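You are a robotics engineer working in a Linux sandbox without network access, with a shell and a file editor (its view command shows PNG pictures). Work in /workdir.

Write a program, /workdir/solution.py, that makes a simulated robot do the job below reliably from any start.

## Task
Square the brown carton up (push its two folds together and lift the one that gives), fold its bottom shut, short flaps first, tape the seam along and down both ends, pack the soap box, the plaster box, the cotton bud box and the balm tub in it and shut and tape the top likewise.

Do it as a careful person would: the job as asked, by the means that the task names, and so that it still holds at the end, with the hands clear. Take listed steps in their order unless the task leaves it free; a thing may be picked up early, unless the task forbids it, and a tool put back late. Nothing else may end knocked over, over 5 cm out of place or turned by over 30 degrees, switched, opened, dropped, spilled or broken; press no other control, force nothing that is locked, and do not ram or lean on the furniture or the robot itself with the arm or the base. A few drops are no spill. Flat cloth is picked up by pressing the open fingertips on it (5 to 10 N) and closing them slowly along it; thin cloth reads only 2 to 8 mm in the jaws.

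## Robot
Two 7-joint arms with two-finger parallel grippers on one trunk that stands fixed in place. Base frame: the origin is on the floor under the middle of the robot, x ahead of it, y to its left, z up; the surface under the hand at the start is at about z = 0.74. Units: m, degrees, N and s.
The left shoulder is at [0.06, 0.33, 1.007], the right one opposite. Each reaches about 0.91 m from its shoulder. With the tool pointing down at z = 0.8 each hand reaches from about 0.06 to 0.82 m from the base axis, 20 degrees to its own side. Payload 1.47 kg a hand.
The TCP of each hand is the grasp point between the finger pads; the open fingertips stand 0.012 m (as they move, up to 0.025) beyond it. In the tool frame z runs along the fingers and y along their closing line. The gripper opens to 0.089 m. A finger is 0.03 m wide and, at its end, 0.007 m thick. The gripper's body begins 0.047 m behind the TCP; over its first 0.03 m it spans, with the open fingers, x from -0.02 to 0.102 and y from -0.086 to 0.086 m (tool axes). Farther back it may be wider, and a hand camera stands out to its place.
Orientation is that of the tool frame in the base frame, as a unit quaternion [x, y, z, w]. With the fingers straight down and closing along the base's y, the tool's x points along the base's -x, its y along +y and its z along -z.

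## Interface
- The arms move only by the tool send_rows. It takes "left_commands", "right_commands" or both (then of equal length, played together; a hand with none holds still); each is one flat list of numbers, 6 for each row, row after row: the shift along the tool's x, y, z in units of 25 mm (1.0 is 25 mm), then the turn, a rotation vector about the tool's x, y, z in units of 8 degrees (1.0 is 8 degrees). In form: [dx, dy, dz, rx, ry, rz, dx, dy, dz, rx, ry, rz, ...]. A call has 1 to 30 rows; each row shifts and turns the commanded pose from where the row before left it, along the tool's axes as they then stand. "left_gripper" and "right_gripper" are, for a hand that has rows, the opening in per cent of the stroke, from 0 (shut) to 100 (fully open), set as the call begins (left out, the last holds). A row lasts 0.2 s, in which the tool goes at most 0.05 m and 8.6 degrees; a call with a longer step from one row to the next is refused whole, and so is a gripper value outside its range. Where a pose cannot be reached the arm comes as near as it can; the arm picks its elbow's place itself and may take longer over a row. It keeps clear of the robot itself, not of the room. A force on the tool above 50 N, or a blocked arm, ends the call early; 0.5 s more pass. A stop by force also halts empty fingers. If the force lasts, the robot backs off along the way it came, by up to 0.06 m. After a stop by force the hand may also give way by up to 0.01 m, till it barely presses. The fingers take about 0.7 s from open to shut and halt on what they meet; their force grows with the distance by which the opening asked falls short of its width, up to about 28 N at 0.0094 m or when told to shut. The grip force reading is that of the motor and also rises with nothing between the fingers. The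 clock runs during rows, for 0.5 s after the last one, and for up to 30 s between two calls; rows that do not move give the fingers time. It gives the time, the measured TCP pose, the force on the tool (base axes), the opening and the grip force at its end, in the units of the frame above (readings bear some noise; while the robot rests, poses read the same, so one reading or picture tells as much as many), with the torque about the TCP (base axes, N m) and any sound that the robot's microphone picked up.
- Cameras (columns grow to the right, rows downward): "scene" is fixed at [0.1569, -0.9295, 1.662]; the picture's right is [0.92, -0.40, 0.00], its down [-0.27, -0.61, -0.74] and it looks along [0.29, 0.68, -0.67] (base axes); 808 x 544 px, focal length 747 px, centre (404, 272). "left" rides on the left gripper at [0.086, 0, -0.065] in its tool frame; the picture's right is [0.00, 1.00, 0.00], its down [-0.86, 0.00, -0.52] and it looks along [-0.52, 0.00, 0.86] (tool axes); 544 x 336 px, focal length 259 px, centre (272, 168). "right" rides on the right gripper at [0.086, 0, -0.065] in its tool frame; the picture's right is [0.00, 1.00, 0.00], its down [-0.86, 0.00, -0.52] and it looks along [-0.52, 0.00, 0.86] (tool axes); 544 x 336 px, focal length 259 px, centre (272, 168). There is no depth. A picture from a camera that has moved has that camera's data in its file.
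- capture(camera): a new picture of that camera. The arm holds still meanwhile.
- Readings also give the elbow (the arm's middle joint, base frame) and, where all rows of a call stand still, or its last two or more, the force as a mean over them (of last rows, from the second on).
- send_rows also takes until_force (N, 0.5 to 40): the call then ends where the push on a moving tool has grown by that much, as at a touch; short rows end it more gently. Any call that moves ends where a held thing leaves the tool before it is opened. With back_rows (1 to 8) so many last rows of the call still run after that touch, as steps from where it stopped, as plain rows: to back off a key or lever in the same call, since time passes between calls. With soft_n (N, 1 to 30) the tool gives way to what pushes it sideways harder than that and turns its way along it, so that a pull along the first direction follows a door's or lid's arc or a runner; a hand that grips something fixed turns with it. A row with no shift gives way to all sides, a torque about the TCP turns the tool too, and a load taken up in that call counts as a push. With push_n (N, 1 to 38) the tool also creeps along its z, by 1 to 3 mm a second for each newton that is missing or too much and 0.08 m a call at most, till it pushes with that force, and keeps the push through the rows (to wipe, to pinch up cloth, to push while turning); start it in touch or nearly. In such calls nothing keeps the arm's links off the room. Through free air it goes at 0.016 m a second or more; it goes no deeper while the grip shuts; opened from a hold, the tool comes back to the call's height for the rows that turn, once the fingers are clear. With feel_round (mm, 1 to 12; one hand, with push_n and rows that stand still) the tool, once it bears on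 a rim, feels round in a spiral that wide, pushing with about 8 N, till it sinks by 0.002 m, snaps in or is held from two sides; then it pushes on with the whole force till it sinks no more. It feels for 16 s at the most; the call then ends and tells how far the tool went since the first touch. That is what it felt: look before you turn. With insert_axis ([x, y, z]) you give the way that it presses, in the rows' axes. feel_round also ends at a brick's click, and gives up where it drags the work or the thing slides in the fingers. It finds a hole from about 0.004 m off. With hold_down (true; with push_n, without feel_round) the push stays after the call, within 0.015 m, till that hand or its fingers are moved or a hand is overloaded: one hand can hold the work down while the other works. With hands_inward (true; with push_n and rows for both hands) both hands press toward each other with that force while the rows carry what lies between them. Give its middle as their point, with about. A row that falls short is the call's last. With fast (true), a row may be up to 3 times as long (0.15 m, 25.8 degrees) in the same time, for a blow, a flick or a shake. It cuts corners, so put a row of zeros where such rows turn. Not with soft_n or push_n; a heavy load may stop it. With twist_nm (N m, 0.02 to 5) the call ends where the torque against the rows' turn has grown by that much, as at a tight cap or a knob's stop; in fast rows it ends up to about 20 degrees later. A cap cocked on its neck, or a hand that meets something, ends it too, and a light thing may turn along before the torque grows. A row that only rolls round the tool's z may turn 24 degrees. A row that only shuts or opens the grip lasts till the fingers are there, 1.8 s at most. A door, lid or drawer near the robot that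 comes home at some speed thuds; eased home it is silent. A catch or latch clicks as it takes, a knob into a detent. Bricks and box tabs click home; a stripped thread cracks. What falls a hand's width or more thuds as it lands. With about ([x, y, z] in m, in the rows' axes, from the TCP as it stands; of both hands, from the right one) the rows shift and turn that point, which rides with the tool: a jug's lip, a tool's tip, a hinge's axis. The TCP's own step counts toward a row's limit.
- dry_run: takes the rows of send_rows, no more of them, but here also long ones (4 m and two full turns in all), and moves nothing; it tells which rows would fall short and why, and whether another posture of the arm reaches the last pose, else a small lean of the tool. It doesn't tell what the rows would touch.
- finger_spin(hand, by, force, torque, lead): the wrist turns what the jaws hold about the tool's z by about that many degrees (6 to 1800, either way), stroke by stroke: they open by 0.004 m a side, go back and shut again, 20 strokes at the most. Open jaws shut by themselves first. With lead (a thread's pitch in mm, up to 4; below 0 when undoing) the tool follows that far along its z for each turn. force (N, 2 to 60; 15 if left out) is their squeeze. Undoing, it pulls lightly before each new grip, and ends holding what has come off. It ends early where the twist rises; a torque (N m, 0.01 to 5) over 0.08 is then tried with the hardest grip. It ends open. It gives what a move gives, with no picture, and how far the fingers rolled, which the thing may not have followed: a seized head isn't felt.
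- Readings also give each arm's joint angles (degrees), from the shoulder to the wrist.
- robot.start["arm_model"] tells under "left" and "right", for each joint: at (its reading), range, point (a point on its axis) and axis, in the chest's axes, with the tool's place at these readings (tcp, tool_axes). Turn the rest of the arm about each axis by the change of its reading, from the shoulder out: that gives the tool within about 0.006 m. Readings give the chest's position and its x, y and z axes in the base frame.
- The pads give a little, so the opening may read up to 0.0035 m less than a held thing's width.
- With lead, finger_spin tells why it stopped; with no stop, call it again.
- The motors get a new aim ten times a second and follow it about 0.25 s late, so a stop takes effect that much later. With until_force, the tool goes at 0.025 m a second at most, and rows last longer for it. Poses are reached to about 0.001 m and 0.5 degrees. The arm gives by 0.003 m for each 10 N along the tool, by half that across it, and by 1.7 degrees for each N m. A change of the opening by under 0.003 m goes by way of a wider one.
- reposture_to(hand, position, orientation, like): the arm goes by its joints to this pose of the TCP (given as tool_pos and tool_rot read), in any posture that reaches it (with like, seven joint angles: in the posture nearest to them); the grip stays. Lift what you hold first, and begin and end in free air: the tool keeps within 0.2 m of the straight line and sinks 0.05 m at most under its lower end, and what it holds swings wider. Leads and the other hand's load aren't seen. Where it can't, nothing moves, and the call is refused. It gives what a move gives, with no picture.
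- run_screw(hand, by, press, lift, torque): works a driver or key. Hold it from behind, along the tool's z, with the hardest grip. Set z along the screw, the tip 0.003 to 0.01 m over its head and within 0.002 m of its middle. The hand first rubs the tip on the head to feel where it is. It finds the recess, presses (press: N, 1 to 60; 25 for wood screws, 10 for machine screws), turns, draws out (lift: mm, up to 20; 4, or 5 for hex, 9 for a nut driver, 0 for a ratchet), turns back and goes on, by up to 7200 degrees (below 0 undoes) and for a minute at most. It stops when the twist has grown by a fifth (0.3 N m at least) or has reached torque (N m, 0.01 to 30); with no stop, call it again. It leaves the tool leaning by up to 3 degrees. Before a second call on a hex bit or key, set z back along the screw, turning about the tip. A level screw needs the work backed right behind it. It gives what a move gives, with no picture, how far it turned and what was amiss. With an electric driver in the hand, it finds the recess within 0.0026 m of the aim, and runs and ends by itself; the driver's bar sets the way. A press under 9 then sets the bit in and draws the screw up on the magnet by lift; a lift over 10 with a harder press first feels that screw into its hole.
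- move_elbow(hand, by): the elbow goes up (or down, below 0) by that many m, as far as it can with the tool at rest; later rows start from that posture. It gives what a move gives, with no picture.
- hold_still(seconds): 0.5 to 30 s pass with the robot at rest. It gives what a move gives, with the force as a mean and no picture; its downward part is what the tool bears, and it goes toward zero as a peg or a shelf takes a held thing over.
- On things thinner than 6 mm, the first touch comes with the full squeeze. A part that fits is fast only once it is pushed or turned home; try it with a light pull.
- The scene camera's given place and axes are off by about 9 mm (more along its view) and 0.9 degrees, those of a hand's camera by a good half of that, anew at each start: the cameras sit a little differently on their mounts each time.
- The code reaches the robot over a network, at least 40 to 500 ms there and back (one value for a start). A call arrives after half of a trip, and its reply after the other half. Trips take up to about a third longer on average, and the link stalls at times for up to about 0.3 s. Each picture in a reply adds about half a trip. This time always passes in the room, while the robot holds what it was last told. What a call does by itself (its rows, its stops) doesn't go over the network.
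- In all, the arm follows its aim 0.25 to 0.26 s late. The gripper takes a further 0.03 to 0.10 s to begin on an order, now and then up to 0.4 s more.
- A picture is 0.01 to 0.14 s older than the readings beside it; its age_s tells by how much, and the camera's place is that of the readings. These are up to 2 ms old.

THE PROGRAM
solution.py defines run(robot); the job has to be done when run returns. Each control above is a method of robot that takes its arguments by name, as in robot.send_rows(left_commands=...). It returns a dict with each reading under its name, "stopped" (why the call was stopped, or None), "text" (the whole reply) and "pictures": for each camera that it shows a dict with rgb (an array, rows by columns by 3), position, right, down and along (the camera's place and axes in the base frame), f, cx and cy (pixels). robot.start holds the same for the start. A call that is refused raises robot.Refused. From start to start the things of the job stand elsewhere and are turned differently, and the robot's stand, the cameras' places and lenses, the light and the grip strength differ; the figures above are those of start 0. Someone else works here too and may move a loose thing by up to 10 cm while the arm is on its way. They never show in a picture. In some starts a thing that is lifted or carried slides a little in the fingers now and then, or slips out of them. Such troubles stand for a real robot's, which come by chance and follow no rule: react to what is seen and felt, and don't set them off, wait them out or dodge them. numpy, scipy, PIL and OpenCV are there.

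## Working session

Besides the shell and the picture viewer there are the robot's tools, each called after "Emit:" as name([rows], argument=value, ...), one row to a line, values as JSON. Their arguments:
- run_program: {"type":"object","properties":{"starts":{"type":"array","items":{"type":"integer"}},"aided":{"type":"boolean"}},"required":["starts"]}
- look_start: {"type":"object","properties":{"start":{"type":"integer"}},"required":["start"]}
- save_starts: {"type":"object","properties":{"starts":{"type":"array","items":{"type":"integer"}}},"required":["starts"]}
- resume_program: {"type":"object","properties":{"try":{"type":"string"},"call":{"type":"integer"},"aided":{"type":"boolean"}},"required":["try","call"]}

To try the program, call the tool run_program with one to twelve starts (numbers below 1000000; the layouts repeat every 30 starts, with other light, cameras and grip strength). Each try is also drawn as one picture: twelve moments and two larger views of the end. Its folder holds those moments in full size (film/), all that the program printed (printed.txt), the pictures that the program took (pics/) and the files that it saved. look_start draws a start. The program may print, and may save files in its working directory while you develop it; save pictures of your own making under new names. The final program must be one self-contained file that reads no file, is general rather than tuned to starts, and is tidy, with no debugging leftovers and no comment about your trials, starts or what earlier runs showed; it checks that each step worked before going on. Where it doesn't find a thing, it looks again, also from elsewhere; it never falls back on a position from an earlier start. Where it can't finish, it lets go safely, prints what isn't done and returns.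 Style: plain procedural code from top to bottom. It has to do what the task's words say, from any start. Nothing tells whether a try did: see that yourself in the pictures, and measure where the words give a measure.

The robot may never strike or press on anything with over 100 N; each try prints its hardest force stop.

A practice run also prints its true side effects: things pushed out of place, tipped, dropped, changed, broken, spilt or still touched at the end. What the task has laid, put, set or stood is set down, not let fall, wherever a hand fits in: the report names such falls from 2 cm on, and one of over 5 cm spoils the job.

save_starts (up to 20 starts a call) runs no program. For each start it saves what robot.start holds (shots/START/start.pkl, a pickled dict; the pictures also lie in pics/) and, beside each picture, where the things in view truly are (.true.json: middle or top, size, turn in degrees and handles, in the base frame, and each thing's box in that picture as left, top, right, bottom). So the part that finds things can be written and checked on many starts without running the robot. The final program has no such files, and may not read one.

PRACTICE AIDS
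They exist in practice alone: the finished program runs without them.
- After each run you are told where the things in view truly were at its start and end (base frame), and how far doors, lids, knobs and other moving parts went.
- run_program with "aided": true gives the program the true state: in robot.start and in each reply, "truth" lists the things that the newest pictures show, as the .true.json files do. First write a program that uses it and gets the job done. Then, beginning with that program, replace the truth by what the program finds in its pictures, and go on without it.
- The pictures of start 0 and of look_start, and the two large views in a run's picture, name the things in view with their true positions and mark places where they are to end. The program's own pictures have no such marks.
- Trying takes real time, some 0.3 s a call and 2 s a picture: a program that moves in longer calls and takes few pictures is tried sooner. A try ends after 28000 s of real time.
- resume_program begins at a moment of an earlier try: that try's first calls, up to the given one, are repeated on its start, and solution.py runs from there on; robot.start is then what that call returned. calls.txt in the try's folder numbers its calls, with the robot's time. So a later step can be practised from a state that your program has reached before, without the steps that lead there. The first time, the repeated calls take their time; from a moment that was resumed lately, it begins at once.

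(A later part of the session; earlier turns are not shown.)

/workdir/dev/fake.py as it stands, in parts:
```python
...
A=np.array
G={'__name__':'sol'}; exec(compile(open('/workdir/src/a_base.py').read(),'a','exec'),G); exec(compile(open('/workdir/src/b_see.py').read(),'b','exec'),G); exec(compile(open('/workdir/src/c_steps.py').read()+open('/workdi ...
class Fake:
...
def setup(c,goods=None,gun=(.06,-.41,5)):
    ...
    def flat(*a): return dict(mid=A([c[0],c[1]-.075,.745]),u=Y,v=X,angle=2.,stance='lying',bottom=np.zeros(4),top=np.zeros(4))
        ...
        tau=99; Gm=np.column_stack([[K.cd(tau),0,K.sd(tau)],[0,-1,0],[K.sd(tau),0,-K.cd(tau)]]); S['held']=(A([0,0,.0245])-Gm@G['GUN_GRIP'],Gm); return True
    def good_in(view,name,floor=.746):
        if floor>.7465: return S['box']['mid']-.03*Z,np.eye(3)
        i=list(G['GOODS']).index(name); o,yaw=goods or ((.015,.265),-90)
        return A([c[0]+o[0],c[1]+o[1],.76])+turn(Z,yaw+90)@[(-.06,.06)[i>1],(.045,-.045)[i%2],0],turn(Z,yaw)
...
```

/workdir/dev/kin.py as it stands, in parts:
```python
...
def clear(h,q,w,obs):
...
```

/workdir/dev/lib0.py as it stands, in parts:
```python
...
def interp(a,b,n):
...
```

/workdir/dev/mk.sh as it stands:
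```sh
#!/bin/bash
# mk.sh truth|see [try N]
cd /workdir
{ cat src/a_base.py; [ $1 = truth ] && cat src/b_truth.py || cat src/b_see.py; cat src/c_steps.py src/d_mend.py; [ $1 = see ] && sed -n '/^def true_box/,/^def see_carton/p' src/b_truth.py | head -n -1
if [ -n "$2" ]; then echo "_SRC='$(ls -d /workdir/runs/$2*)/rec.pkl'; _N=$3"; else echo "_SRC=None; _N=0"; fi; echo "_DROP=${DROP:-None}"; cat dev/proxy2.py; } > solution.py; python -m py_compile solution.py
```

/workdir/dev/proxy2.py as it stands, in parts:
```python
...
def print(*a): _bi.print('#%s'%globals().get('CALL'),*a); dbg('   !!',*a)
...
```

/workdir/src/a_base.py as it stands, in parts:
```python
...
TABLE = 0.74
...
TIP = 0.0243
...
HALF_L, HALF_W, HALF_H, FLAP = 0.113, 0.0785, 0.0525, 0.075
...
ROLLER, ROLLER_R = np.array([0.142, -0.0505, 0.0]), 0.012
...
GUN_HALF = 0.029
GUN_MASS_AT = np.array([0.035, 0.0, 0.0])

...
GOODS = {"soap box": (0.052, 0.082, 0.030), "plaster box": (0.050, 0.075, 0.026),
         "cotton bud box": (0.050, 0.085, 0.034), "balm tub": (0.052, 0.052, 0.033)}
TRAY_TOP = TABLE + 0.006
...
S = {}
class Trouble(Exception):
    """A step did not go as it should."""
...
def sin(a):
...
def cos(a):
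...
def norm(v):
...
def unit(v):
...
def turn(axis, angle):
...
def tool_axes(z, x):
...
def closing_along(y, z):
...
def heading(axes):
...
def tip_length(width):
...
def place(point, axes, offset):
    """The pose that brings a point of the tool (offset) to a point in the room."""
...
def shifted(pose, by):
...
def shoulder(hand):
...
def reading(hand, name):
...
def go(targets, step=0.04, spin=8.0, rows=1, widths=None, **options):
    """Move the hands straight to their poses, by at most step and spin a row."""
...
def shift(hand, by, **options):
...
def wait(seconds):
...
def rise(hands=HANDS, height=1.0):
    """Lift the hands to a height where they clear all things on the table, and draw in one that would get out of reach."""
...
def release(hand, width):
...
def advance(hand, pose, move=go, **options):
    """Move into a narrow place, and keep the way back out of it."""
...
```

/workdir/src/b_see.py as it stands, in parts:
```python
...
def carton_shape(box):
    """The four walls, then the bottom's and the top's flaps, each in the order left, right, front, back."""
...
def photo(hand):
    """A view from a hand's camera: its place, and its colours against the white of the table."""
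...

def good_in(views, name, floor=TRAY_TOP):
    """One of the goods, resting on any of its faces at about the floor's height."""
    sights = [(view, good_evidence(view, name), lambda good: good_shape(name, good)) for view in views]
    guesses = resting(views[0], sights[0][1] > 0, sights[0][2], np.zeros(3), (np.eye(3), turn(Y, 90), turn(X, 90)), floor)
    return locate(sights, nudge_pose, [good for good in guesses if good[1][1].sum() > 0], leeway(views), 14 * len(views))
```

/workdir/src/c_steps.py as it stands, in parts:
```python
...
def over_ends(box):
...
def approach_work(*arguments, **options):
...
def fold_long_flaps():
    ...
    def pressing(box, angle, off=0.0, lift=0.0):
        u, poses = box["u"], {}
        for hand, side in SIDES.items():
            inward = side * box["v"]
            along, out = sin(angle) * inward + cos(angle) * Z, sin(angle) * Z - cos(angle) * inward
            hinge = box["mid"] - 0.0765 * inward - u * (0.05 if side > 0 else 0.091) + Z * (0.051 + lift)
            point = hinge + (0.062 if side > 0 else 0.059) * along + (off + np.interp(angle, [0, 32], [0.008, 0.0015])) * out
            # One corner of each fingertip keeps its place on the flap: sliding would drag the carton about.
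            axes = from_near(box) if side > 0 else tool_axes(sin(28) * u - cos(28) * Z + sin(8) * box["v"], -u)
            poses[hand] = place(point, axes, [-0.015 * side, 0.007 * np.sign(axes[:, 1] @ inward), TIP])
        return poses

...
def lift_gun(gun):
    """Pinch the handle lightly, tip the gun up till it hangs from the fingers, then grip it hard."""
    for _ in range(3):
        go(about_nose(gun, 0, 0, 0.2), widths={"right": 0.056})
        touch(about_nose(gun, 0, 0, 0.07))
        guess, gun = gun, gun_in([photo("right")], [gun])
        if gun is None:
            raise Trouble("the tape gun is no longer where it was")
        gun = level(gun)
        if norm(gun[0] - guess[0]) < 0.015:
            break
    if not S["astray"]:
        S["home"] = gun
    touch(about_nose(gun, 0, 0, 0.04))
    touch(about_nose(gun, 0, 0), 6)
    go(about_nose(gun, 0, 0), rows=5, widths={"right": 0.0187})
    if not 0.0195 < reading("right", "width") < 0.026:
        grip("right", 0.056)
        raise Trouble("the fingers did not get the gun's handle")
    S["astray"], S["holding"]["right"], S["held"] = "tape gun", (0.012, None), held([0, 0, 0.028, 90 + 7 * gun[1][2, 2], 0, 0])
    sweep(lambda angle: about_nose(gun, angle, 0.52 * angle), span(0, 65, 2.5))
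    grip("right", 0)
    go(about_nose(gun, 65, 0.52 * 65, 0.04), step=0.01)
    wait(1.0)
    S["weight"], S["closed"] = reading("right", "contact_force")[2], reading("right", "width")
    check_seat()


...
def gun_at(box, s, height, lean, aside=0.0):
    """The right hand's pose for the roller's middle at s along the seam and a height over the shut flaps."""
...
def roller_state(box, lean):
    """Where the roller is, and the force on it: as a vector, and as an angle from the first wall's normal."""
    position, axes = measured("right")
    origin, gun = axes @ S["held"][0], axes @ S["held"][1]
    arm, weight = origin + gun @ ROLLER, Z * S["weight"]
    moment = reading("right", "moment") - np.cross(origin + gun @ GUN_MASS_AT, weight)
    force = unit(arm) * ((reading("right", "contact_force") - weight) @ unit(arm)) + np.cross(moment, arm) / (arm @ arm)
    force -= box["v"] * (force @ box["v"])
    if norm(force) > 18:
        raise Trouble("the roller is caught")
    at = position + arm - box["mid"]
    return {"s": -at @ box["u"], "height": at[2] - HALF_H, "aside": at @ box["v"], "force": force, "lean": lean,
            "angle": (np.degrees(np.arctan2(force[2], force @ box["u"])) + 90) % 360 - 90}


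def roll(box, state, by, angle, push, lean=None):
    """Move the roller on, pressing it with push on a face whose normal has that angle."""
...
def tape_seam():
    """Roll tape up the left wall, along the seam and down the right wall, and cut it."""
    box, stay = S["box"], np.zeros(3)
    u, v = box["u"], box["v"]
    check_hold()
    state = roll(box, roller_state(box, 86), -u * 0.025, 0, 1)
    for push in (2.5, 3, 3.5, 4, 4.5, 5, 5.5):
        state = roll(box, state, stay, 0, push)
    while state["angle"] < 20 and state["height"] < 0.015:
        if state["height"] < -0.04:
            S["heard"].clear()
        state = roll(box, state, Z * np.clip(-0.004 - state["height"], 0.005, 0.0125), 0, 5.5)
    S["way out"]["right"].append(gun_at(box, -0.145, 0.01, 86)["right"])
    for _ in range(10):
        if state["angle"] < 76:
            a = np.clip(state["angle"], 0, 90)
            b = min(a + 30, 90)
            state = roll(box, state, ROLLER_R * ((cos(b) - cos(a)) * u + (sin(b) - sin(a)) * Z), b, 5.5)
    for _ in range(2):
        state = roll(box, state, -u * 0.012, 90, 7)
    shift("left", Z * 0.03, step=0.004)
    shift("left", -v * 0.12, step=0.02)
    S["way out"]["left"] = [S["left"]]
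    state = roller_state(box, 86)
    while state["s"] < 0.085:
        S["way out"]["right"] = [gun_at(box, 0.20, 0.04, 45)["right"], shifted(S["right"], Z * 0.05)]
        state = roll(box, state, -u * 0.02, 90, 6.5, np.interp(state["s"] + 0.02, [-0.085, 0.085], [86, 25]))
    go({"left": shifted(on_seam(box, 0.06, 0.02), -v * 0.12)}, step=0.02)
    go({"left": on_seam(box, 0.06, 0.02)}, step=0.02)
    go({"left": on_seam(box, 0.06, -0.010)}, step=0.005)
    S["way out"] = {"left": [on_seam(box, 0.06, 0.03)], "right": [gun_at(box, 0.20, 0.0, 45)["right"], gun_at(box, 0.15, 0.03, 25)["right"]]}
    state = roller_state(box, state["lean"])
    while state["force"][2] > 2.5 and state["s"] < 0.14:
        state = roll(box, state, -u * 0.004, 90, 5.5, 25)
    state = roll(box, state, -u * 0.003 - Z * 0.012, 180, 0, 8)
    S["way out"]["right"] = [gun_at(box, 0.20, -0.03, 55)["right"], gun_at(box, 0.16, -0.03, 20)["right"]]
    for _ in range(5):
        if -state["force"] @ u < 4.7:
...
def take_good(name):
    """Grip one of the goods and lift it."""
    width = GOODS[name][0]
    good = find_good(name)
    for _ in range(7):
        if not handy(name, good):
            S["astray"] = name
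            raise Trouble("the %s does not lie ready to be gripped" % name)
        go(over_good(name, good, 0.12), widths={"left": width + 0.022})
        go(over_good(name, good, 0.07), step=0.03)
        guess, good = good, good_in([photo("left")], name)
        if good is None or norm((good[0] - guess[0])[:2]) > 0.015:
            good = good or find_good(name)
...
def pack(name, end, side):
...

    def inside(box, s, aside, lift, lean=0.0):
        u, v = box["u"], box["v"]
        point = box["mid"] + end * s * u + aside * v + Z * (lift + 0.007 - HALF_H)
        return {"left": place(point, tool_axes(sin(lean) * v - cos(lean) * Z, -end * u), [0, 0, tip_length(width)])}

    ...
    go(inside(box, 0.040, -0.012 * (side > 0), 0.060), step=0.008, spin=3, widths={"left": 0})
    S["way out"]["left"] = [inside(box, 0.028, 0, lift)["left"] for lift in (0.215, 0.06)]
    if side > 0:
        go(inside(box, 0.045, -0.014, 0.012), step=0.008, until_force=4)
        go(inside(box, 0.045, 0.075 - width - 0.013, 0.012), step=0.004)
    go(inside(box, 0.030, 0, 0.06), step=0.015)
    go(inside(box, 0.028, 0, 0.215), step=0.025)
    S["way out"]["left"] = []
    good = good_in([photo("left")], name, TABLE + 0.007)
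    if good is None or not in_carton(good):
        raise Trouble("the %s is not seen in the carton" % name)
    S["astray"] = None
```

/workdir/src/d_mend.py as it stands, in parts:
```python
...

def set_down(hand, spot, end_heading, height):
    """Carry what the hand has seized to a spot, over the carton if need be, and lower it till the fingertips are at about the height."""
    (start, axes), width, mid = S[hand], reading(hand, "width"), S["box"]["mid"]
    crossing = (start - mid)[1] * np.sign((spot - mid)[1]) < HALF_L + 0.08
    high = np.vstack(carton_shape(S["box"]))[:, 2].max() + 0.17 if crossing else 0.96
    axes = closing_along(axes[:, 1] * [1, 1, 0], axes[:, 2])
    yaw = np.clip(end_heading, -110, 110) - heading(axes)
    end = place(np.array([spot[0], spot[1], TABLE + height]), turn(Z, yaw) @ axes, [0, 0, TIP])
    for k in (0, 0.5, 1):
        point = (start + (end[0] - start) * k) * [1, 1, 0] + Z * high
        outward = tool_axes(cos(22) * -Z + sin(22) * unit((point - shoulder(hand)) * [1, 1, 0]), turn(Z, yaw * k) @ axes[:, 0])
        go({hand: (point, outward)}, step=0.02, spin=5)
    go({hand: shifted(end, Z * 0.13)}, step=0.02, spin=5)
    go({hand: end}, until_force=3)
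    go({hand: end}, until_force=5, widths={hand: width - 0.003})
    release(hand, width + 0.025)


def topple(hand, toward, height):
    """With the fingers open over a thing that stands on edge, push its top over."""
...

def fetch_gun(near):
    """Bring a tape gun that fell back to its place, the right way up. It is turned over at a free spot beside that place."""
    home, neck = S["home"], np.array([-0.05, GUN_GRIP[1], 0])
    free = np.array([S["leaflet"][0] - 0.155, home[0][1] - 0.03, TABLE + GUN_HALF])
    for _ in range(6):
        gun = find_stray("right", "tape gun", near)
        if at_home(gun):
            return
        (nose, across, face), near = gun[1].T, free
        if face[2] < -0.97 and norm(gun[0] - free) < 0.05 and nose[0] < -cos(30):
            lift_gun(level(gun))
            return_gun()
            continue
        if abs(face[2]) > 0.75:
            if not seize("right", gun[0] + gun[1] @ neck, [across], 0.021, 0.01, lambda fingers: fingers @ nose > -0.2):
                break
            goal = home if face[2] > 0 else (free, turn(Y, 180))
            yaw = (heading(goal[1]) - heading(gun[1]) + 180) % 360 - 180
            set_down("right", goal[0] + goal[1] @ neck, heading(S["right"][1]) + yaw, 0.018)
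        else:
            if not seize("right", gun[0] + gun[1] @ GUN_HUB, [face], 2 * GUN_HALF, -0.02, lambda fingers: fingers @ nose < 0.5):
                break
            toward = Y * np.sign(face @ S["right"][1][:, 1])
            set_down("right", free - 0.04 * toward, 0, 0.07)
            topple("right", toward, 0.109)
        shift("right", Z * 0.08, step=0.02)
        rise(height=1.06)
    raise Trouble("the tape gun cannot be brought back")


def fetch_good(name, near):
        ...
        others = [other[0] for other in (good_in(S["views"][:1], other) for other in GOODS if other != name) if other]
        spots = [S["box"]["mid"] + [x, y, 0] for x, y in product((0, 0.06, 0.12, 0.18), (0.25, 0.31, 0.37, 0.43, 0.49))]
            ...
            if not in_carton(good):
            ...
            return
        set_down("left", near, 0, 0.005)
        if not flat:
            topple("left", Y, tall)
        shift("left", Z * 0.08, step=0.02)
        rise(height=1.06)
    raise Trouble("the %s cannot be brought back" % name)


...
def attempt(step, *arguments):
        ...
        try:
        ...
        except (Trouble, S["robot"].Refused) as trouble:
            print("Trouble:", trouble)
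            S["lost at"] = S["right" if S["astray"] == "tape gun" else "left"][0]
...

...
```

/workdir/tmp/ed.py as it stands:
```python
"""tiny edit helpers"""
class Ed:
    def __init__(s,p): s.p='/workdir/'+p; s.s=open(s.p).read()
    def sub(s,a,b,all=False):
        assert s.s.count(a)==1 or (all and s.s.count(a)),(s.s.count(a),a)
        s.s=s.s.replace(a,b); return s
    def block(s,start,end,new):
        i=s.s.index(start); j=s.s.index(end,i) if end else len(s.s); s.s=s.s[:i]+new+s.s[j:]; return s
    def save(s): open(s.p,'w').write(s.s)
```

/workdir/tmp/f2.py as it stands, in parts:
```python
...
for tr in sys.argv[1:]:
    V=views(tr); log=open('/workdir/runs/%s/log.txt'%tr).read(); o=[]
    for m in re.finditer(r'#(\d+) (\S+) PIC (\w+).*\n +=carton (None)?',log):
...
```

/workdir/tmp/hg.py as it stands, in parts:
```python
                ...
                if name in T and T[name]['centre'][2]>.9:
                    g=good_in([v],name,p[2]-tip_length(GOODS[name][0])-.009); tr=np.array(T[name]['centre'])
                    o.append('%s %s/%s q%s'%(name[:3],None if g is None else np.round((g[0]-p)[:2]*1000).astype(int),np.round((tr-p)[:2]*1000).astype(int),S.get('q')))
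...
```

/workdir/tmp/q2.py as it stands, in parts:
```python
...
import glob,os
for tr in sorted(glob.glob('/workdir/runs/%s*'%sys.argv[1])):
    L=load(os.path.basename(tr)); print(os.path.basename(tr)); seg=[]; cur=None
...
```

View /workdir/tmp/m.png

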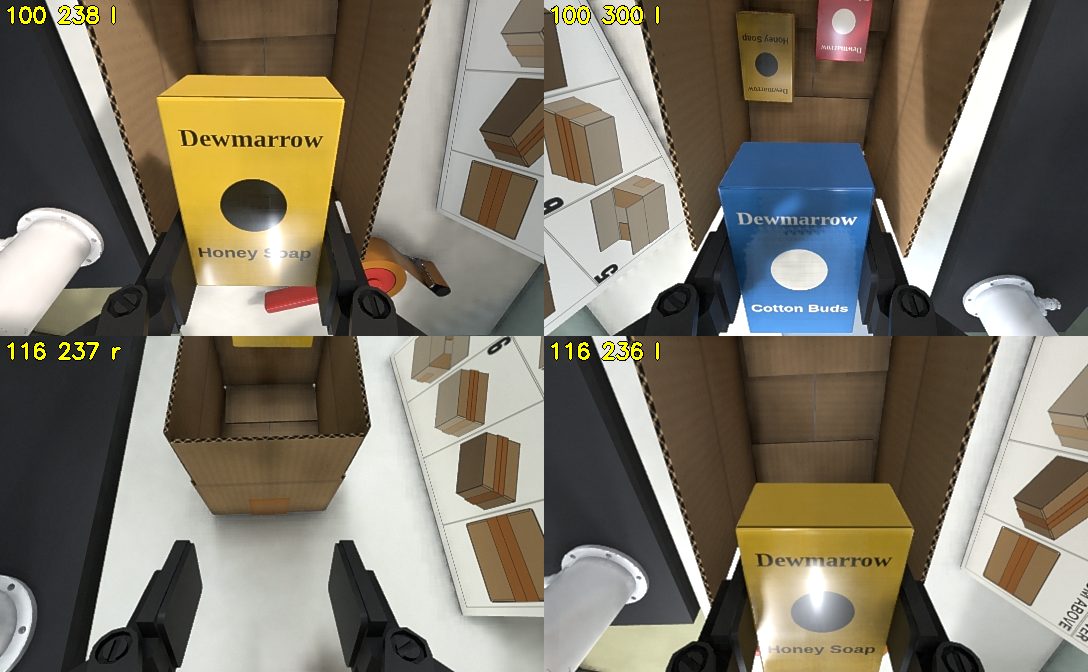

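```bash
cd /workdir; python - <<'E'
import sys; sys.path.insert(0,'/workdir/tmp')
from ed import Ed
e=Ed('src/b_see.py')
e.sub('''def good_in(views, name, floor=TRAY_TOP):
    """One of the goods, resting on any of its faces at about the floor's height."""''','''def good_in(views, name, floor=TRAY_TOP, tilts=(np.eye(3), turn(Y, 90), turn(X, 90))):
    """One of the goods, resting at about the floor's height with one of the tilts."""''')
e.sub('''np.zeros(3), (np.eye(3), turn(Y, 90), turn(X, 90)), floor)''','''np.zeros(3), tilts, floor)''')
e.save()
e=Ed('src/a_base.py')
e.sub('''GUN_MASS_AT = np.array([0.035, 0.0, 0.0])''','''GUN_WEIGHT, GUN_MASS_AT = 4.0, np.array([0.035, 0.0, 0.0])''')
e.save()
e=Ed('src/c_steps.py')
e.sub('''    wait(1.0)
    S["weight"], S["closed"] = reading("right", "contact_force")[2], reading("right", "width")
''','''    wait(0.5)
    S["closed"] = reading("right", "width")
''')
e.sub('''origin + gun @ ROLLER, Z * S["weight"]''','''origin + gun @ ROLLER, -Z * GUN_WEIGHT''')
e.block('''    while state["angle"] < 20 and state["height"] < 0.015:''','''    shift("left", Z * 0.03, step=0.004)''','''    while state["height"] < -0.014 or state["angle"] < 20 and state["height"] < 0.015:
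        if state["height"] < -0.04:
            S["heard"].clear()
        state = roll(box, state, Z * np.clip(-0.004 - state["height"], 0.005, 0.0125), 0, 5.5)
    S["way out"]["right"].append(gun_at(box, -0.145, 0.01, 86)["right"])
    for _ in range(16):
        if state["angle"] < 76:
            a = np.clip(state["angle"], 0, 90)
            b = min(a + 30, 90)
            state = roll(box, state, ROLLER_R * ((cos(b) - cos(a)) * u + (sin(b) - sin(a)) * Z), b, 5.5)
    for _ in range(2):
        state = roll(box, state, -u * 0.012, 90, 7)
    if state["s"] < -0.1 or -state["force"] @ u < -3.5:
        raise Trouble("the roller did not get over the edge")
''')
e.sub('''        state = roll(box, state, -u * 0.02, 90, 6.5, np.interp(state["s"] + 0.02, [-0.085, 0.085], [86, 25]))
''','''        state = roll(box, state, -u * 0.02, 90, 6.5, np.interp(state["s"] + 0.02, [-0.085, 0.085], [86, 25]))
        if state["height"] < -0.005:
            raise Trouble("the roller is off the seam")
''')
e.sub('''-state["force"] @ u < -3.5''','''state["force"] @ u > 4''')
e.sub('''(0.062 if side > 0 else 0.059) * along''','''((0.062 if side > 0 else 0.059) + 0.003 * cos(angle)) * along''')
e.block('''    def inside(box, s, aside, lift, lean=0.0):''','''    good = good_in([photo("left")], name, TABLE + 0.007)''','''    def inside(box, aside, lift, lean=0.0, pitch=6.0):
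        u, v = end * box["u"], box["v"]
        point = box["mid"] + 0.046 * u + aside * v + Z * (lift + 0.007 - HALF_H)
        return place(point, tool_axes(sin(pitch) * u + sin(lean) * v - cos(lean) * Z, -u), [0, 0, tip_length(width)])

    if name in S["packed"]:
        return
    take_good(name)
    go({"left": (S["left"][0] * [1, 1, 0] + [-0.04, 0, 0.98], S["left"][1])}, step=0.03)
    halfway = turn(Z, (heading(S["left"][1]) - 90 * end) / 2) @ X
    go({"left": (np.array([S["work"][0], S["box"]["mid"][1] + 0.2, 1.0]), tool_axes(-Z, halfway))}, step=0.03, spin=6)
    box = approach_work(lambda b: {"left": inside(b, 0, 0.215, 0, 0), "right": over_ends(b)["right"]})
    good = good_in(S["views"][:1], name, S["left"][0][2] - tip_length(width) - 0.009, [np.eye(3)])
    if good and norm((good[0] - S["left"][0])[:2]) > 0.012:
        raise Trouble("the %s sits off the middle of the fingers" % name)
    # The hand is nearly as wide as the carton: it leans, so that its knuckles pass the flaps' edges one after the other.
    lean = 16 * side
    for aside, lift in ((0.028, 0.19), (0.029, 0.104), (0.016, 0.096), (0.016, 0.075)):
        advance("left", inside(box, aside * side, lift, lean), touch, force=7, spin=3)
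    go({"left": inside(box, 0.025 * side, 0.064, lean)}, step=0.006)
    on_floor = go({"left": inside(box, 0.025 * side, 0.028, lean)}, until_force=7)
    if on_floor:
        go({"left": inside(box, 0.025 * side, 0.010, lean)}, step=0.004, until_force=3)
    release("left", width + 0.007)
    S["packed"].add(name)
    go({"left": inside(box, 0.025 * side, 0.064, lean)}, step=0.008)
    go({"left": inside(box, 0.014 * side, 0.085, lean)}, step=0.008)
    go({"left": inside(box, 0, 0.085)}, rows=6, widths={"left": 0})
    S["way out"]["left"] = [inside(box, 0, lift) for lift in (0.215, 0.085)]
    if side > 0 and on_floor:
        go({"left": inside(box, -0.02, 0.06, -8)}, step=0.008, spin=3)
        if go({"left": inside(box, -0.02, 0.012, -8)}, until_force=7):
            go({"left": inside(box, 0.075 - width - 0.013, 0.012, 4)}, step=0.004)
        go({"left": inside(box, 0, 0.06)}, step=0.015)
    go({"left": inside(box, 0, 0.215)}, step=0.025)
    S["way out"]["left"] = []
''')
e.save()
E
sed -i 's/-.009); tr/-.009,[np.eye(3)]); tr/' tmp/hg.py; python tmp/hg.py; python dev/fake.py .371 .045 15; sed -n '/^def pack/,$p' src/c_steps.py | head -8
```

```text
t34 soa [-2  4]/[0 2] q36 | pla [-3  0]/[ 0 -2] q37 | cot [ 0 -1]/[0 0] q28 | bal [0 1]/[ 0 -2] q38
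t53 soa [-1  2]/[ 0 -4] q36 | pla [-2  3]/[ 0 -1] q43 | cot [1 4]/[1 7] q33 | bal [1 3]/[0 2] q24
t66 soa [-1  2]/[0 0] q43 | pla [-3 -1]/[ 0 -1] q18 | cot [ 1 -2]/[0 0] q47 | bal [0 0]/[-1 -1] q34
t68 soa [-3  4]/[0 2] q56 | pla [-5  1]/[1 0] q30 | cot [ 2 -1]/[1 1] q34 | bal [ 2 -1]/[-1 -3] q29
100 soa [ 1 28]/[ 1 26] q70 | pla [ 0 -1]/[ 0 -3] q40 | cot [1 1]/[0 3] q33 | bal [2 2]/[0 0] q34
107 soa [1 2]/[0 3] q26 | pla [-2 -1]/[-1  1] q43 | cot [ 0 -1]/[ 0 -1] q31 | bal [0 0]/[ 0 -3] q39
114 soa [2 0]/[0 1] q46 | pla [2 1]/[-1  3] q43 | cot [-1  3]/[ 0 -1] q32 | bal [-2  5]/[ 0 -4] q35
115 soa [0 4]/[ 0 -3] q29 | pla [0 1]/[ 0 -4] q43 | pla [0 1]/[-1 -4] q43 | cot [-2  0]/[0 4] q34 | bal [-2  0]/[0 1] q35
116 soa [2 2]/[0 1] q27 | pla [ 3 -4]/[ 0 -4] q44 | cot [0 2]/[0 2] q33 | bal [-1  3]/[0 0] q36
t98 
Traceback (most recent call last):
  File "/workdir/dev/fake.py", line 80, in <module>
    try: G['run'](r)
         ~~~~~~~~^^^
  File "c", line 823, in run
  File "c", line 804, in attempt
  File "c", line 570, in pack
TypeError: setup.<locals>.good_in() takes from 2 to 3 positional arguments but 4 were given

(0.371, 0.045) time 448 calls 197
   fold_long_flaps:247 bo arms=14
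   bring_gun:408 bo rshelf=-1
def pack(name, end, side):
    """Set one of the goods into a quarter of the carton. The far ones are then pushed to the wall, to leave room for the fingers."""
    width, _, height = GOODS[name]

    def inside(box, aside, lift, lean=0.0, pitch=6.0):
        u, v = end * box["u"], box["v"]
        point = box["mid"] + 0.046 * u + aside * v + Z * (lift + 0.007 - HALF_H)
        return place(point, tool_axes(sin(pitch) * u + sin(lean) * v - cos(lean) * Z, -u), [0, 0, tip_length(width)])
```

```bash
cd /workdir; python - <<'E'
import sys; sys.path.insert(0,'/workdir/tmp')
from ed import Ed
e=Ed('dev/fake.py')
e.sub("def good_in(view,name,floor=.746):\n","def good_in(view,name,floor=.746,tilts=None):\n        if tilts: return None\n")
e.save()
e=Ed('src/c_steps.py')
e.sub('''    width, _, height = GOODS[name]

    def inside''','''    width = GOODS[name][0]

    def inside''')
e.save()
e=Ed('src/d_mend.py')
e.block('def set_down','def fetch_gun','''def set_down(hand, spot, end_heading, height, toward=0 * Y):
    """Carry what the hand has seized to a spot, over the carton if need be, and lower it till the fingertips are at about the height.

    A thing that stood on edge is leant toward one side, so that it comes to lie flat."""
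    (start, axes), width, mid = S[hand], reading(hand, "width"), S["box"]["mid"]
    crossing = (start - mid)[1] * np.sign((spot - mid)[1]) < HALF_L + 0.08
    high = np.vstack(carton_shape(S["box"]))[:, 2].max() + 0.17 if crossing else 0.96
    axes = closing_along(axes[:, 1] * [1, 1, 0], axes[:, 2])
    yaw = np.clip(end_heading, -110, 110) - heading(axes)
    leant = Rotation.from_rotvec(np.radians(42) * np.cross(Z, toward)).as_matrix()
    end = place(np.array([spot[0], spot[1], TABLE + height]), leant @ turn(Z, yaw) @ axes, [0, 0, TIP])
    for k in (0, 0.5, 1):
        point = (start + (end[0] - start) * k) * [1, 1, 0] + Z * high
        outward = tool_axes(cos(22) * -Z + sin(22) * unit((point - shoulder(hand)) * [1, 1, 0]), turn(Z, yaw * k) @ axes[:, 0])
        go({hand: (point, outward)}, step=0.02, spin=5)
    go({hand: shifted(end, Z * 0.13)}, step=0.02, spin=5)
    go({hand: end}, until_force=3)
    go({hand: end}, until_force=5, widths={hand: width - 0.003})
    release(hand, width + 0.025)
    shift(hand, -0.08 * end[1][:, 2], step=0.01)
    rise(height=1.06)


''')
e.sub('''            set_down("right", free - 0.04 * toward, 0, 0.07)
            topple("right", toward, 0.109)
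        shift("right", Z * 0.08, step=0.02)
        rise(height=1.06)
''','''            set_down("right", free, 0, 0.05, toward)
''')
e.sub('''        set_down("left", near, 0, 0.005)
        if not flat:
            topple("left", Y, tall)
        shift("left", Z * 0.08, step=0.02)
        rise(height=1.06)
''','''        set_down("left", near, 0, 0.005, Y * (not flat))
''')
e.save()
E
python dev/fake.py .371 .045 15; python dev/fake.py .571 -.055 15; bash dev/mk.sh see
cat > dev/sum.py <<'E'
# sum.py glob: one compact line per try
import sys,glob,re
for d in sorted(glob.glob('/workdir/runs/%s*'%sys.argv[1])):
    T=open(d+'/log.txt').read(); L=T.split('\n'); o=[]
    for i,l in enumerate(L):
        if 'fold_long_flaps>see_carton' in l and 'carton' in L[i+1]:
            m=re.search(r'B\[(\d+),(-?\d+),\d+\] y(-?\d+)',L[i+1]); p=[re.search(r'=carton B\[(\d+),(-?\d+),\d+\] y(-?\d+)',x) for x in L[:i]]; p=[x for x in p if x][-1]
            if m: o.append('fold%+d/%+d'%(int(m[1])-int(p[1]),int(m[3])-int(p[3])))
        if '=see_he' in l and 'check_seat' in L[i-1]: o.append('g'+re.search(r'grip (-?\d+)',l)[1])
        if '=taped' in l: o.append('T%d/%d'%tuple((min(q[:3]),min(q[3:] or [-1])) for q in [eval(l.split(' q')[1])])[0])
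        if '>release' in l or ' release>' in l:
            m=re.search(r'L\[\d+,-?\d+,(\d+)\]',l)
            if m and 'R[' not in l: o.append('p'+m[1])
        if '!!' in l: o.append('!'+l.split('!! ')[1].replace('Trouble: ','')[:28])
    print(d.split('/')[-1][3:],' '.join(o),'snaps',T.count('snap'))
E
python dev/sum.py 056
```

```text
(0.371, 0.045) time 838 calls 409
   fold_long_flaps:247 bo arms=14
   bring_gun:408 bo rshelf=-1
   pack:576 up lJ7=4
   pack:577 up lJ7=3
   pack:578 up lJ7=0
   pack:580 up lJ7=-2
   pack:581 up lJ7=-2
   pack:583 up lJ7=0
   pack:584 up lJ7=4
   fold_long_flaps:247 up arms=14
   tape_seam:465 up rsing=41
(0.571, -0.055) time 836 calls 409
   fold_long_flaps:247 bo arms=14
   tape_seam:465 bo rsing=39
   fold_long_flaps:247 up arms=14
   tape_seam:472 up lsing=40
_start100 fold+10/-5 g-96 g-98 T31/12 T19/9 p785 p784 p808 p817 !the balm tub is not seen in  p802 p797 p797 p796 p797 !the balm tub cannot be broug p798 p796 p798 p795 p798 !the balm tub cannot be broug p798 p796 p796 p798 p797 !the balm tub cannot be broug p797 p800 p795 p797 p796 !the balm tub cannot be broug p796 p796 p796 p797 p796 !the balm tub cannot be broug p796 p796 p797 p796 p796 !the balm tub cannot be broug !Not done: pack the balm tub, snaps 1
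_start107 fold+8/-6 g-100 g-97 T36/6 T20/5 p787 p787 p785 p783 fold-1/+1 g-101 g-99 T19/8 T8/7 snaps 3
_start114 fold+4/-4 g-99 g-97 T29/6 T14/9 p785 p788 p784 p785 fold-2/+0 !a thing slipped out of the r fold+0/+1 g-102 g-138 !the tape gun does not hang i fold+1/+1 g-100 g-100 T12/8 T9/10 snaps 5
_start115 fold+9/-6 g-95 g-94 T28/8 T15/9 p785 p807 p785 p783 fold-1/+1 g-95 g-93 T13/10 T9/9 snaps 5
_start116 fold+10/-5 g-100 g-100 T27/9 T18/10 p782 p784 p784 p784 fold+0/+1 g-98 g-96 T12/10 T14/7 snaps 5
_start98 fold+12/-7 g-96 g-94 !the arm met something !the arm met something !the arm met something !the carton is not to be seen !the carton is not to be seen !the carton is not to be seen !the carton is not to be seen !Not done: shut and tape the  snaps 2
```

Emit:
run_program(starts=[98,100,115,123], aided=true)

```text
start 98: the program ran to its end; ended at 932 s after 489 calls; force stops 0; side effects: plaster box was let fall 3 cm into its place; picture: runs/057_start98/film.png
truly, at the start (base frame, m): brown carton middle [0.421, -0.055, 0.742], turned -90.0 degrees; soap box middle [0.374, 0.255, 0.761], turned -90.0 degrees; brown carton inside top [0.376, -0.055, 0.818], turned -90.0 degrees; plaster box middle [0.374, 0.165, 0.759], turned -90.0 degrees; cotton bud box middle [0.496, 0.255, 0.763], turned -90.0 degrees; balm tub middle [0.496, 0.165, 0.762], turned -90.0 degrees; brown carton back wall middle [0.421, -0.205, 0.751], turned to 178.0 degrees (shut 90.0, open 0.0); brown carton back top flap middle [0.51, -0.205, 0.751], turned to 0.0 degrees (shut 90.0, open 0.0); brown carton left wall middle [0.421, -0.02, 0.748], turned to 2.0 degrees (shut 90.0, open 0.0); brown carton front top flap middle [0.51, -0.055, 0.742], turned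 to 0.0 degrees (shut 90.0, open 0.0); brown carton left top flap middle [0.506, -0.02, 0.748], turned to 0.0 degrees (shut 90.0, open 0.0); brown carton back bottom flap middle [0.332, -0.205, 0.751], turned to 0.0 degrees (shut 90.0, open 0.0); brown carton front bottom flap middle [0.332, -0.055, 0.742], turned to 0.0 degrees (shut 90.0, open 0.0); brown carton left bottom flap middle [0.336, -0.02, 0.748], turned to 0.0 degrees (shut 90.0, open 0.0); leaflet middle [0.713, -0.127, 0.873], turned -87.0 degrees; goods board middle [0.436, 0.21, 0.744], turned -90.0 degrees
truly, at the end (base frame, m): brown carton middle [0.486, -0.097, 0.792], turned -96.0 degrees; brown carton right top flap middle [0.401, -0.162, 0.839], turned to 90.0 degrees (shut 90.0, open 0.0); brown carton left top flap middle [0.417, -0.016, 0.839], turned to 90.0 degrees (shut 90.0, open 0.0); brown carton right wall middle [0.397, -0.2, 0.792], turned to 89.7 degrees (shut 90.0, open 0.0); brown carton left wall middle [0.421, 0.022, 0.792], turned to 89.7 degrees (shut 90.0, open 0.0); goods board middle [0.436, 0.21, 0.744], turned -90.0 degrees; red tape gun middle [0.424, -0.45, 0.769], turned -1.0 degrees; brown carton front top flap middle [0.448, -0.093, 0.843], turned to 90.3 degrees (shut 90.0, open 0.0); brown carton back top flap middle [0.371, -0.085, 0.843], turned to 90.3 degrees (shut 90.0, open 0.0); brown carton back wall middle [0.333, -0.081, 0.792], turned to 90.3 degrees (shut 90.0, open 0.0); leaflet middle [0.713, -0.127, 0.873], turned -87.0 degrees
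truly, parts that move: brown carton back wall turns from 90 (shut) to 0 (open) degrees: 178 at the start, 45 to 178 on the way, 90.3 at the end; brown carton back top flap turns from 90 (shut) to 0 (open) degrees: 0 at the start, -4 to 90.3 on the way, 90.3 at the end; brown carton left wall turns from 90 (shut) to 0 (open) degrees: 2 at the start, 2 to 135 on the way, 89.7 at the end; brown carton front top flap turns from 90 (shut) to 0 (open) degrees: 0 at the start, -2.3 to 90.3 on the way, 90.3 at the end; brown carton left top flap turns from 90 (shut) to 0 (open) degrees: 0 at the start, 0 to 137.4 on the way, 90 at the end; brown carton back bottom flap turns from 90 (shut) to 0 (open) degrees: 0 at the start, 0 to 90.3 on the way, 90 at the end; brown carton front bottom flap turns from 90 (shut) to 0 (open) degrees: 0 at the start, 0 to 90.3 on the way, 90 at the end; brown carton left bottom flap turns from 90 (shut) to 0 (open) degrees: 0 at the start, 0 to 141.9 on the way, 89.7 at the end
calls 489

start 100: the program ran to its end; ended at 981 s after 500 calls; force stops 0; side effects: plaster box was let fall 3 cm into its place; balm tub was let fall 3 cm into its place; picture: runs/057_start100/film.png
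truly, at the start (base frame, m): soap box middle [0.304, 0.429, 0.761], turned -89.0 degrees; brown carton inside top [0.326, -0.005, 0.818], turned -90.0 degrees; plaster box middle [0.306, 0.339, 0.759], turned -89.0 degrees; cotton bud box middle [0.426, 0.431, 0.763], turned -89.0 degrees; balm tub middle [0.428, 0.341, 0.762], turned -89.0 degrees; brown carton left top flap middle [0.456, 0.03, 0.748], turned to 0.0 degrees (shut 90.0, open 0.0); brown carton front top flap middle [0.46, -0.005, 0.742], turned to 0.0 degrees (shut 90.0, open 0.0); brown carton left wall middle [0.371, 0.03, 0.748], turned to 2.0 degrees (shut 90.0, open 0.0); goods board middle [0.367, 0.385, 0.744], turned -89.0 degrees; brown carton left bottom flap middle [0.286, 0.03, 0.748], turned to 0.0 degrees (shut 90.0, open 0.0); brown carton back top flap middle [0.46, -0.155, 0.751], turned to 0.0 degrees (shut 90.0, open 0.0); brown carton front bottom flap middle [0.282, -0.005, 0.742], turned to 0.0 degrees (shut 90.0, open 0.0); leaflet middle [0.718, -0.075, 0.873], turned -81.0 degrees; brown carton back wall middle [0.371, -0.155, 0.751], turned to 178.0 degrees (shut 90.0, open 0.0); brown carton right top flap middle [0.456, -0.19, 0.744], turned to -0.0 degrees (shut 90.0, open 0.0); brown carton right wall middle [0.371, -0.19, 0.744], turned to 2.0 degrees (shut 90.0, open 0.0)
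truly, at the end (base frame, m): brown carton middle [0.487, -0.091, 0.792], turned -93.0 degrees; brown carton right top flap middle [0.405, -0.161, 0.839], turned to 90.0 degrees (shut 90.0, open 0.0); brown carton left top flap middle [0.414, -0.014, 0.839], turned to 90.0 degrees (shut 90.0, open 0.0); brown carton right wall middle [0.403, -0.199, 0.792], turned to 89.8 degrees (shut 90.0, open 0.0); brown carton left wall middle [0.416, 0.025, 0.792], turned to 89.8 degrees (shut 90.0, open 0.0); brown carton back top flap middle [0.371, -0.085, 0.843], turned to 90.3 degrees (shut 90.0, open 0.0); brown carton front top flap middle [0.448, -0.089, 0.843], turned to 90.3 degrees (shut 90.0, open 0.0); red tape gun middle [0.527, -0.42, 0.769], turned 18.0 degrees; brown carton back wall middle [0.333, -0.083, 0.792], turned to 90.2 degrees (shut 90.0, open 0.0); goods board middle [0.367, 0.385, 0.744], turned -89.0 degrees; leaflet middle [0.718, -0.075, 0.873], turned -81.0 degrees
truly, parts that move: brown carton left top flap turns from 90 (shut) to 0 (open) degrees: 0 at the start, 0 to 136.9 on the way, 90 at the end; brown carton front top flap turns from 90 (shut) to 0 (open) degrees: 0 at the start, -3 to 90.3 on the way, 90.3 at the end; brown carton left wall turns from 90 (shut) to 0 (open) degrees: 2 at the start, 2 to 135 on the way, 89.8 at the end; brown carton left bottom flap turns from 90 (shut) to 0 (open) degrees: 0 at the start, 0 to 141.9 on the way, 89.7 at the end; brown carton back top flap turns from 90 (shut) to 0 (open) degrees: 0 at the start, -1.5 to 90.3 on the way, 90.3 at the end; brown carton front bottom flap turns from 90 (shut) to 0 (open) degrees: 0 at the start, 0 to 90.3 on the way, 90 at the end; brown carton back wall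 turns from 90 (shut) to 0 (open) degrees: 178 at the start, 45 to 178 on the way, 90.2 at the end; brown carton right top flap turns from 90 (shut) to 0 (open) degrees: -0 at the start, -0 to 137.2 on the way, 90 at the end
#265 Trouble: the fingers did not get the plaster box
calls 500

start 115: the program ran to its end; ended at 928 s after 484 calls; force stops 0; side effects: plaster box was let fall 3 cm into its place; picture: runs/057_start115/film.png
truly, at the start (base frame, m): brown carton middle [0.471, -0.055, 0.742], turned -90.0 degrees; soap box middle [0.494, 0.253, 0.761], turned 89.0 degrees; brown carton inside top [0.426, -0.055, 0.818], turned -90.0 degrees; plaster box middle [0.495, 0.343, 0.759], turned 89.0 degrees; cotton bud box middle [0.372, 0.255, 0.763], turned 89.0 degrees; balm tub middle [0.373, 0.345, 0.762], turned 89.0 degrees; brown carton back wall middle [0.471, -0.205, 0.751], turned to 178.0 degrees (shut 90.0, open 0.0); brown carton left wall middle [0.471, -0.02, 0.748], turned to 2.0 degrees (shut 90.0, open 0.0); brown carton back top flap middle [0.56, -0.205, 0.751], turned to 0.0 degrees (shut 90.0, open 0.0); brown carton front top flap middle [0.56, -0.055, 0.742], turned to 0.0 degrees (shut 90.0, open 0.0); brown carton left top flap middle [0.556, -0.02, 0.748], turned to 0.0 degrees (shut 90.0, open 0.0); brown carton back bottom flap middle [0.382, -0.205, 0.751], turned to 0.0 degrees (shut 90.0, open 0.0); brown carton front bottom flap middle [0.382, -0.055, 0.742], turned to 0.0 degrees (shut 90.0, open 0.0); brown carton right wall middle [0.471, -0.24, 0.744], turned to 2.0 degrees (shut 90.0, open 0.0); brown carton left bottom flap middle [0.386, -0.02, 0.748], turned to 0.0 degrees (shut 90.0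, open 0.0); brown carton right top flap middle [0.556, -0.24, 0.744], turned to -0.0 degrees (shut 90.0, open 0.0)
truly, at the end (base frame, m): brown carton middle [0.483, -0.093, 0.792], turned -94.0 degrees; brown carton right top flap middle [0.402, -0.162, 0.839], turned to 90.0 degrees (shut 90.0, open 0.0); brown carton left top flap middle [0.411, -0.015, 0.839], turned to 90.0 degrees (shut 90.0, open 0.0); brown carton left wall middle [0.413, 0.023, 0.792], turned to 89.8 degrees (shut 90.0, open 0.0); brown carton right wall middle [0.399, -0.2, 0.792], turned to 89.8 degrees (shut 90.0, open 0.0); brown carton back top flap middle [0.368, -0.086, 0.843], turned to 90.3 degrees (shut 90.0, open 0.0); brown carton front top flap middle [0.445, -0.091, 0.843], turned to 90.3 degrees (shut 90.0, open 0.0); goods board middle [0.433, 0.299, 0.744], turned 89.0 degrees; red tape gun middle [0.492, -0.474, 0.769], turned 12.0 degrees; brown carton back wall middle [0.33, -0.084, 0.792], turned to 90.2 degrees (shut 90.0, open 0.0)
truly, parts that move: brown carton back wall turns from 90 (shut) to 0 (open) degrees: 178 at the start, 45 to 178 on the way, 90.2 at the end; brown carton left wall turns from 90 (shut) to 0 (open) degrees: 2 at the start, 2 to 135 on the way, 89.8 at the end; brown carton back top flap turns from 90 (shut) to 0 (open) degrees: 0 at the start, -3.9 to 90.3 on the way, 90.3 at the end; brown carton front top flap turns from 90 (shut) to 0 (open) degrees: 0 at the start, -2.7 to 90.3 on the way, 90.3 at the end; brown carton left top flap turns from 90 (shut) to 0 (open) degrees: 0 at the start, 0 to 138.7 on the way, 90 at the end; brown carton back bottom flap turns from 90 (shut) to 0 (open) degrees: 0 at the start, 0 to 90.3 on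 the way, 90 at the end; brown carton front bottom flap turns from 90 (shut) to 0 (open) degrees: 0 at the start, 0 to 90.3 on the way, 90 at the end; brown carton right wall turns from 90 (shut) to 0 (open) degrees: 2 at the start, 2 to 135 on the way, 89.8 at the end
calls 484

start 123: the program ran to its end; ended at 1332 s after 681 calls; force stops 0; side effects: balm tub was let fall 3 cm into its place; picture: runs/057_start123/film.png
truly, at the start (base frame, m): brown carton middle [0.371, -0.055, 0.742], turned -90.0 degrees; soap box middle [0.428, 0.356, 0.761], turned -95.0 degrees; brown carton inside top [0.326, -0.055, 0.818], turned -90.0 degrees; plaster box middle [0.421, 0.266, 0.759], turned -95.0 degrees; cotton bud box middle [0.549, 0.346, 0.763], turned -95.0 degrees; balm tub middle [0.542, 0.257, 0.762], turned -95.0 degrees; leaflet middle [0.736, -0.127, 0.873], turned -97.0 degrees; brown carton back top flap middle [0.46, -0.205, 0.751], turned to 0.0 degrees (shut 90.0, open 0.0); brown carton front top flap middle [0.46, -0.055, 0.742], turned to 0.0 degrees (shut 90.0, open 0.0); brown carton left top flap middle [0.456, -0.02, 0.748], turned to 0.0 degrees (shut 90.0, open 0.0); brown carton back wall middle [0.371, -0.205, 0.751], turned to 178.0 degrees (shut 90.0, open 0.0); brown carton left wall middle [0.371, -0.02, 0.748], turned to 2.0 degrees (shut 90.0, open 0.0); goods board middle [0.486, 0.306, 0.744], turned -95.0 degrees; brown carton back bottom flap middle [0.282, -0.205, 0.751], turned to 0.0 degrees (shut 90.0, open 0.0); brown carton front bottom flap middle [0.282, -0.055, 0.742], turned to 0.0 degrees (shut 90.0, open 0.0); red tape gun middle [0.489, -0.451, 0.769], turned -3.0 degrees
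truly, at the end (base frame, m): brown carton middle [0.492, -0.093, 0.792], turned -91.0 degrees; brown carton left top flap middle [0.417, -0.018, 0.839], turned to 90.0 degrees (shut 90.0, open 0.0); brown carton right top flap middle [0.414, -0.165, 0.839], turned to 90.0 degrees (shut 90.0, open 0.0); brown carton left wall middle [0.418, 0.021, 0.792], turned to 89.9 degrees (shut 90.0, open 0.0); brown carton right wall middle [0.413, -0.203, 0.792], turned to 89.9 degrees (shut 90.0, open 0.0); brown carton back top flap middle [0.377, -0.09, 0.843], turned to 90.3 degrees (shut 90.0, open 0.0); brown carton front top flap middle [0.454, -0.092, 0.843], turned to 90.3 degrees (shut 90.0, open 0.0); red tape gun middle [0.483, -0.457, 0.769], turned -5.0 degrees; goods board middle [0.486, 0.306, 0.744], turned -95.0 degrees; brown carton back wall middle [0.339, -0.089, 0.792], turned to 90.1 degrees (shut 90.0, open 0.0); leaflet middle [0.736, -0.127, 0.873], turned -97.0 degrees
truly, parts that move: brown carton back top flap turns from 90 (shut) to 0 (open) degrees: 0 at the start, -1.8 to 90.3 on the way, 90.3 at the end; brown carton front top flap turns from 90 (shut) to 0 (open) degrees: 0 at the start, -2.9 to 90.3 on the way, 90.3 at the end; brown carton left top flap turns from 90 (shut) to 0 (open) degrees: 0 at the start, 0 to 138.1 on the way, 90 at the end; brown carton back wall turns from 90 (shut) to 0 (open) degrees: 178 at the start, 45 to 178 on the way, 90.1 at the end; brown carton left wall turns from 90 (shut) to 0 (open) degrees: 2 at the start, 2 to 135 on the way, 89.9 at the end; brown carton back bottom flap turns from 90 (shut) to 0 (open) degrees: 0 at the start, 0 to 90.3 on the way, 90 at the end; brown carton front bottom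 flap turns from 90 (shut) to 0 (open) degrees: 0 at the start, 0 to 90.3 on the way, 90 at the end; brown carton left bottom flap turns from 90 (shut) to 0 (open) degrees: 0 at the start, 0 to 141.3 on the way, 89.7 at the end
#110 Trouble: a thing slipped out of the right hand
#238 Trouble: the tape does not run in one piece from end wall to end wall
#257 Trouble: the carton is not where it should be
#411 Trouble: the soap box does not lie ready to be gripped
calls 681
```

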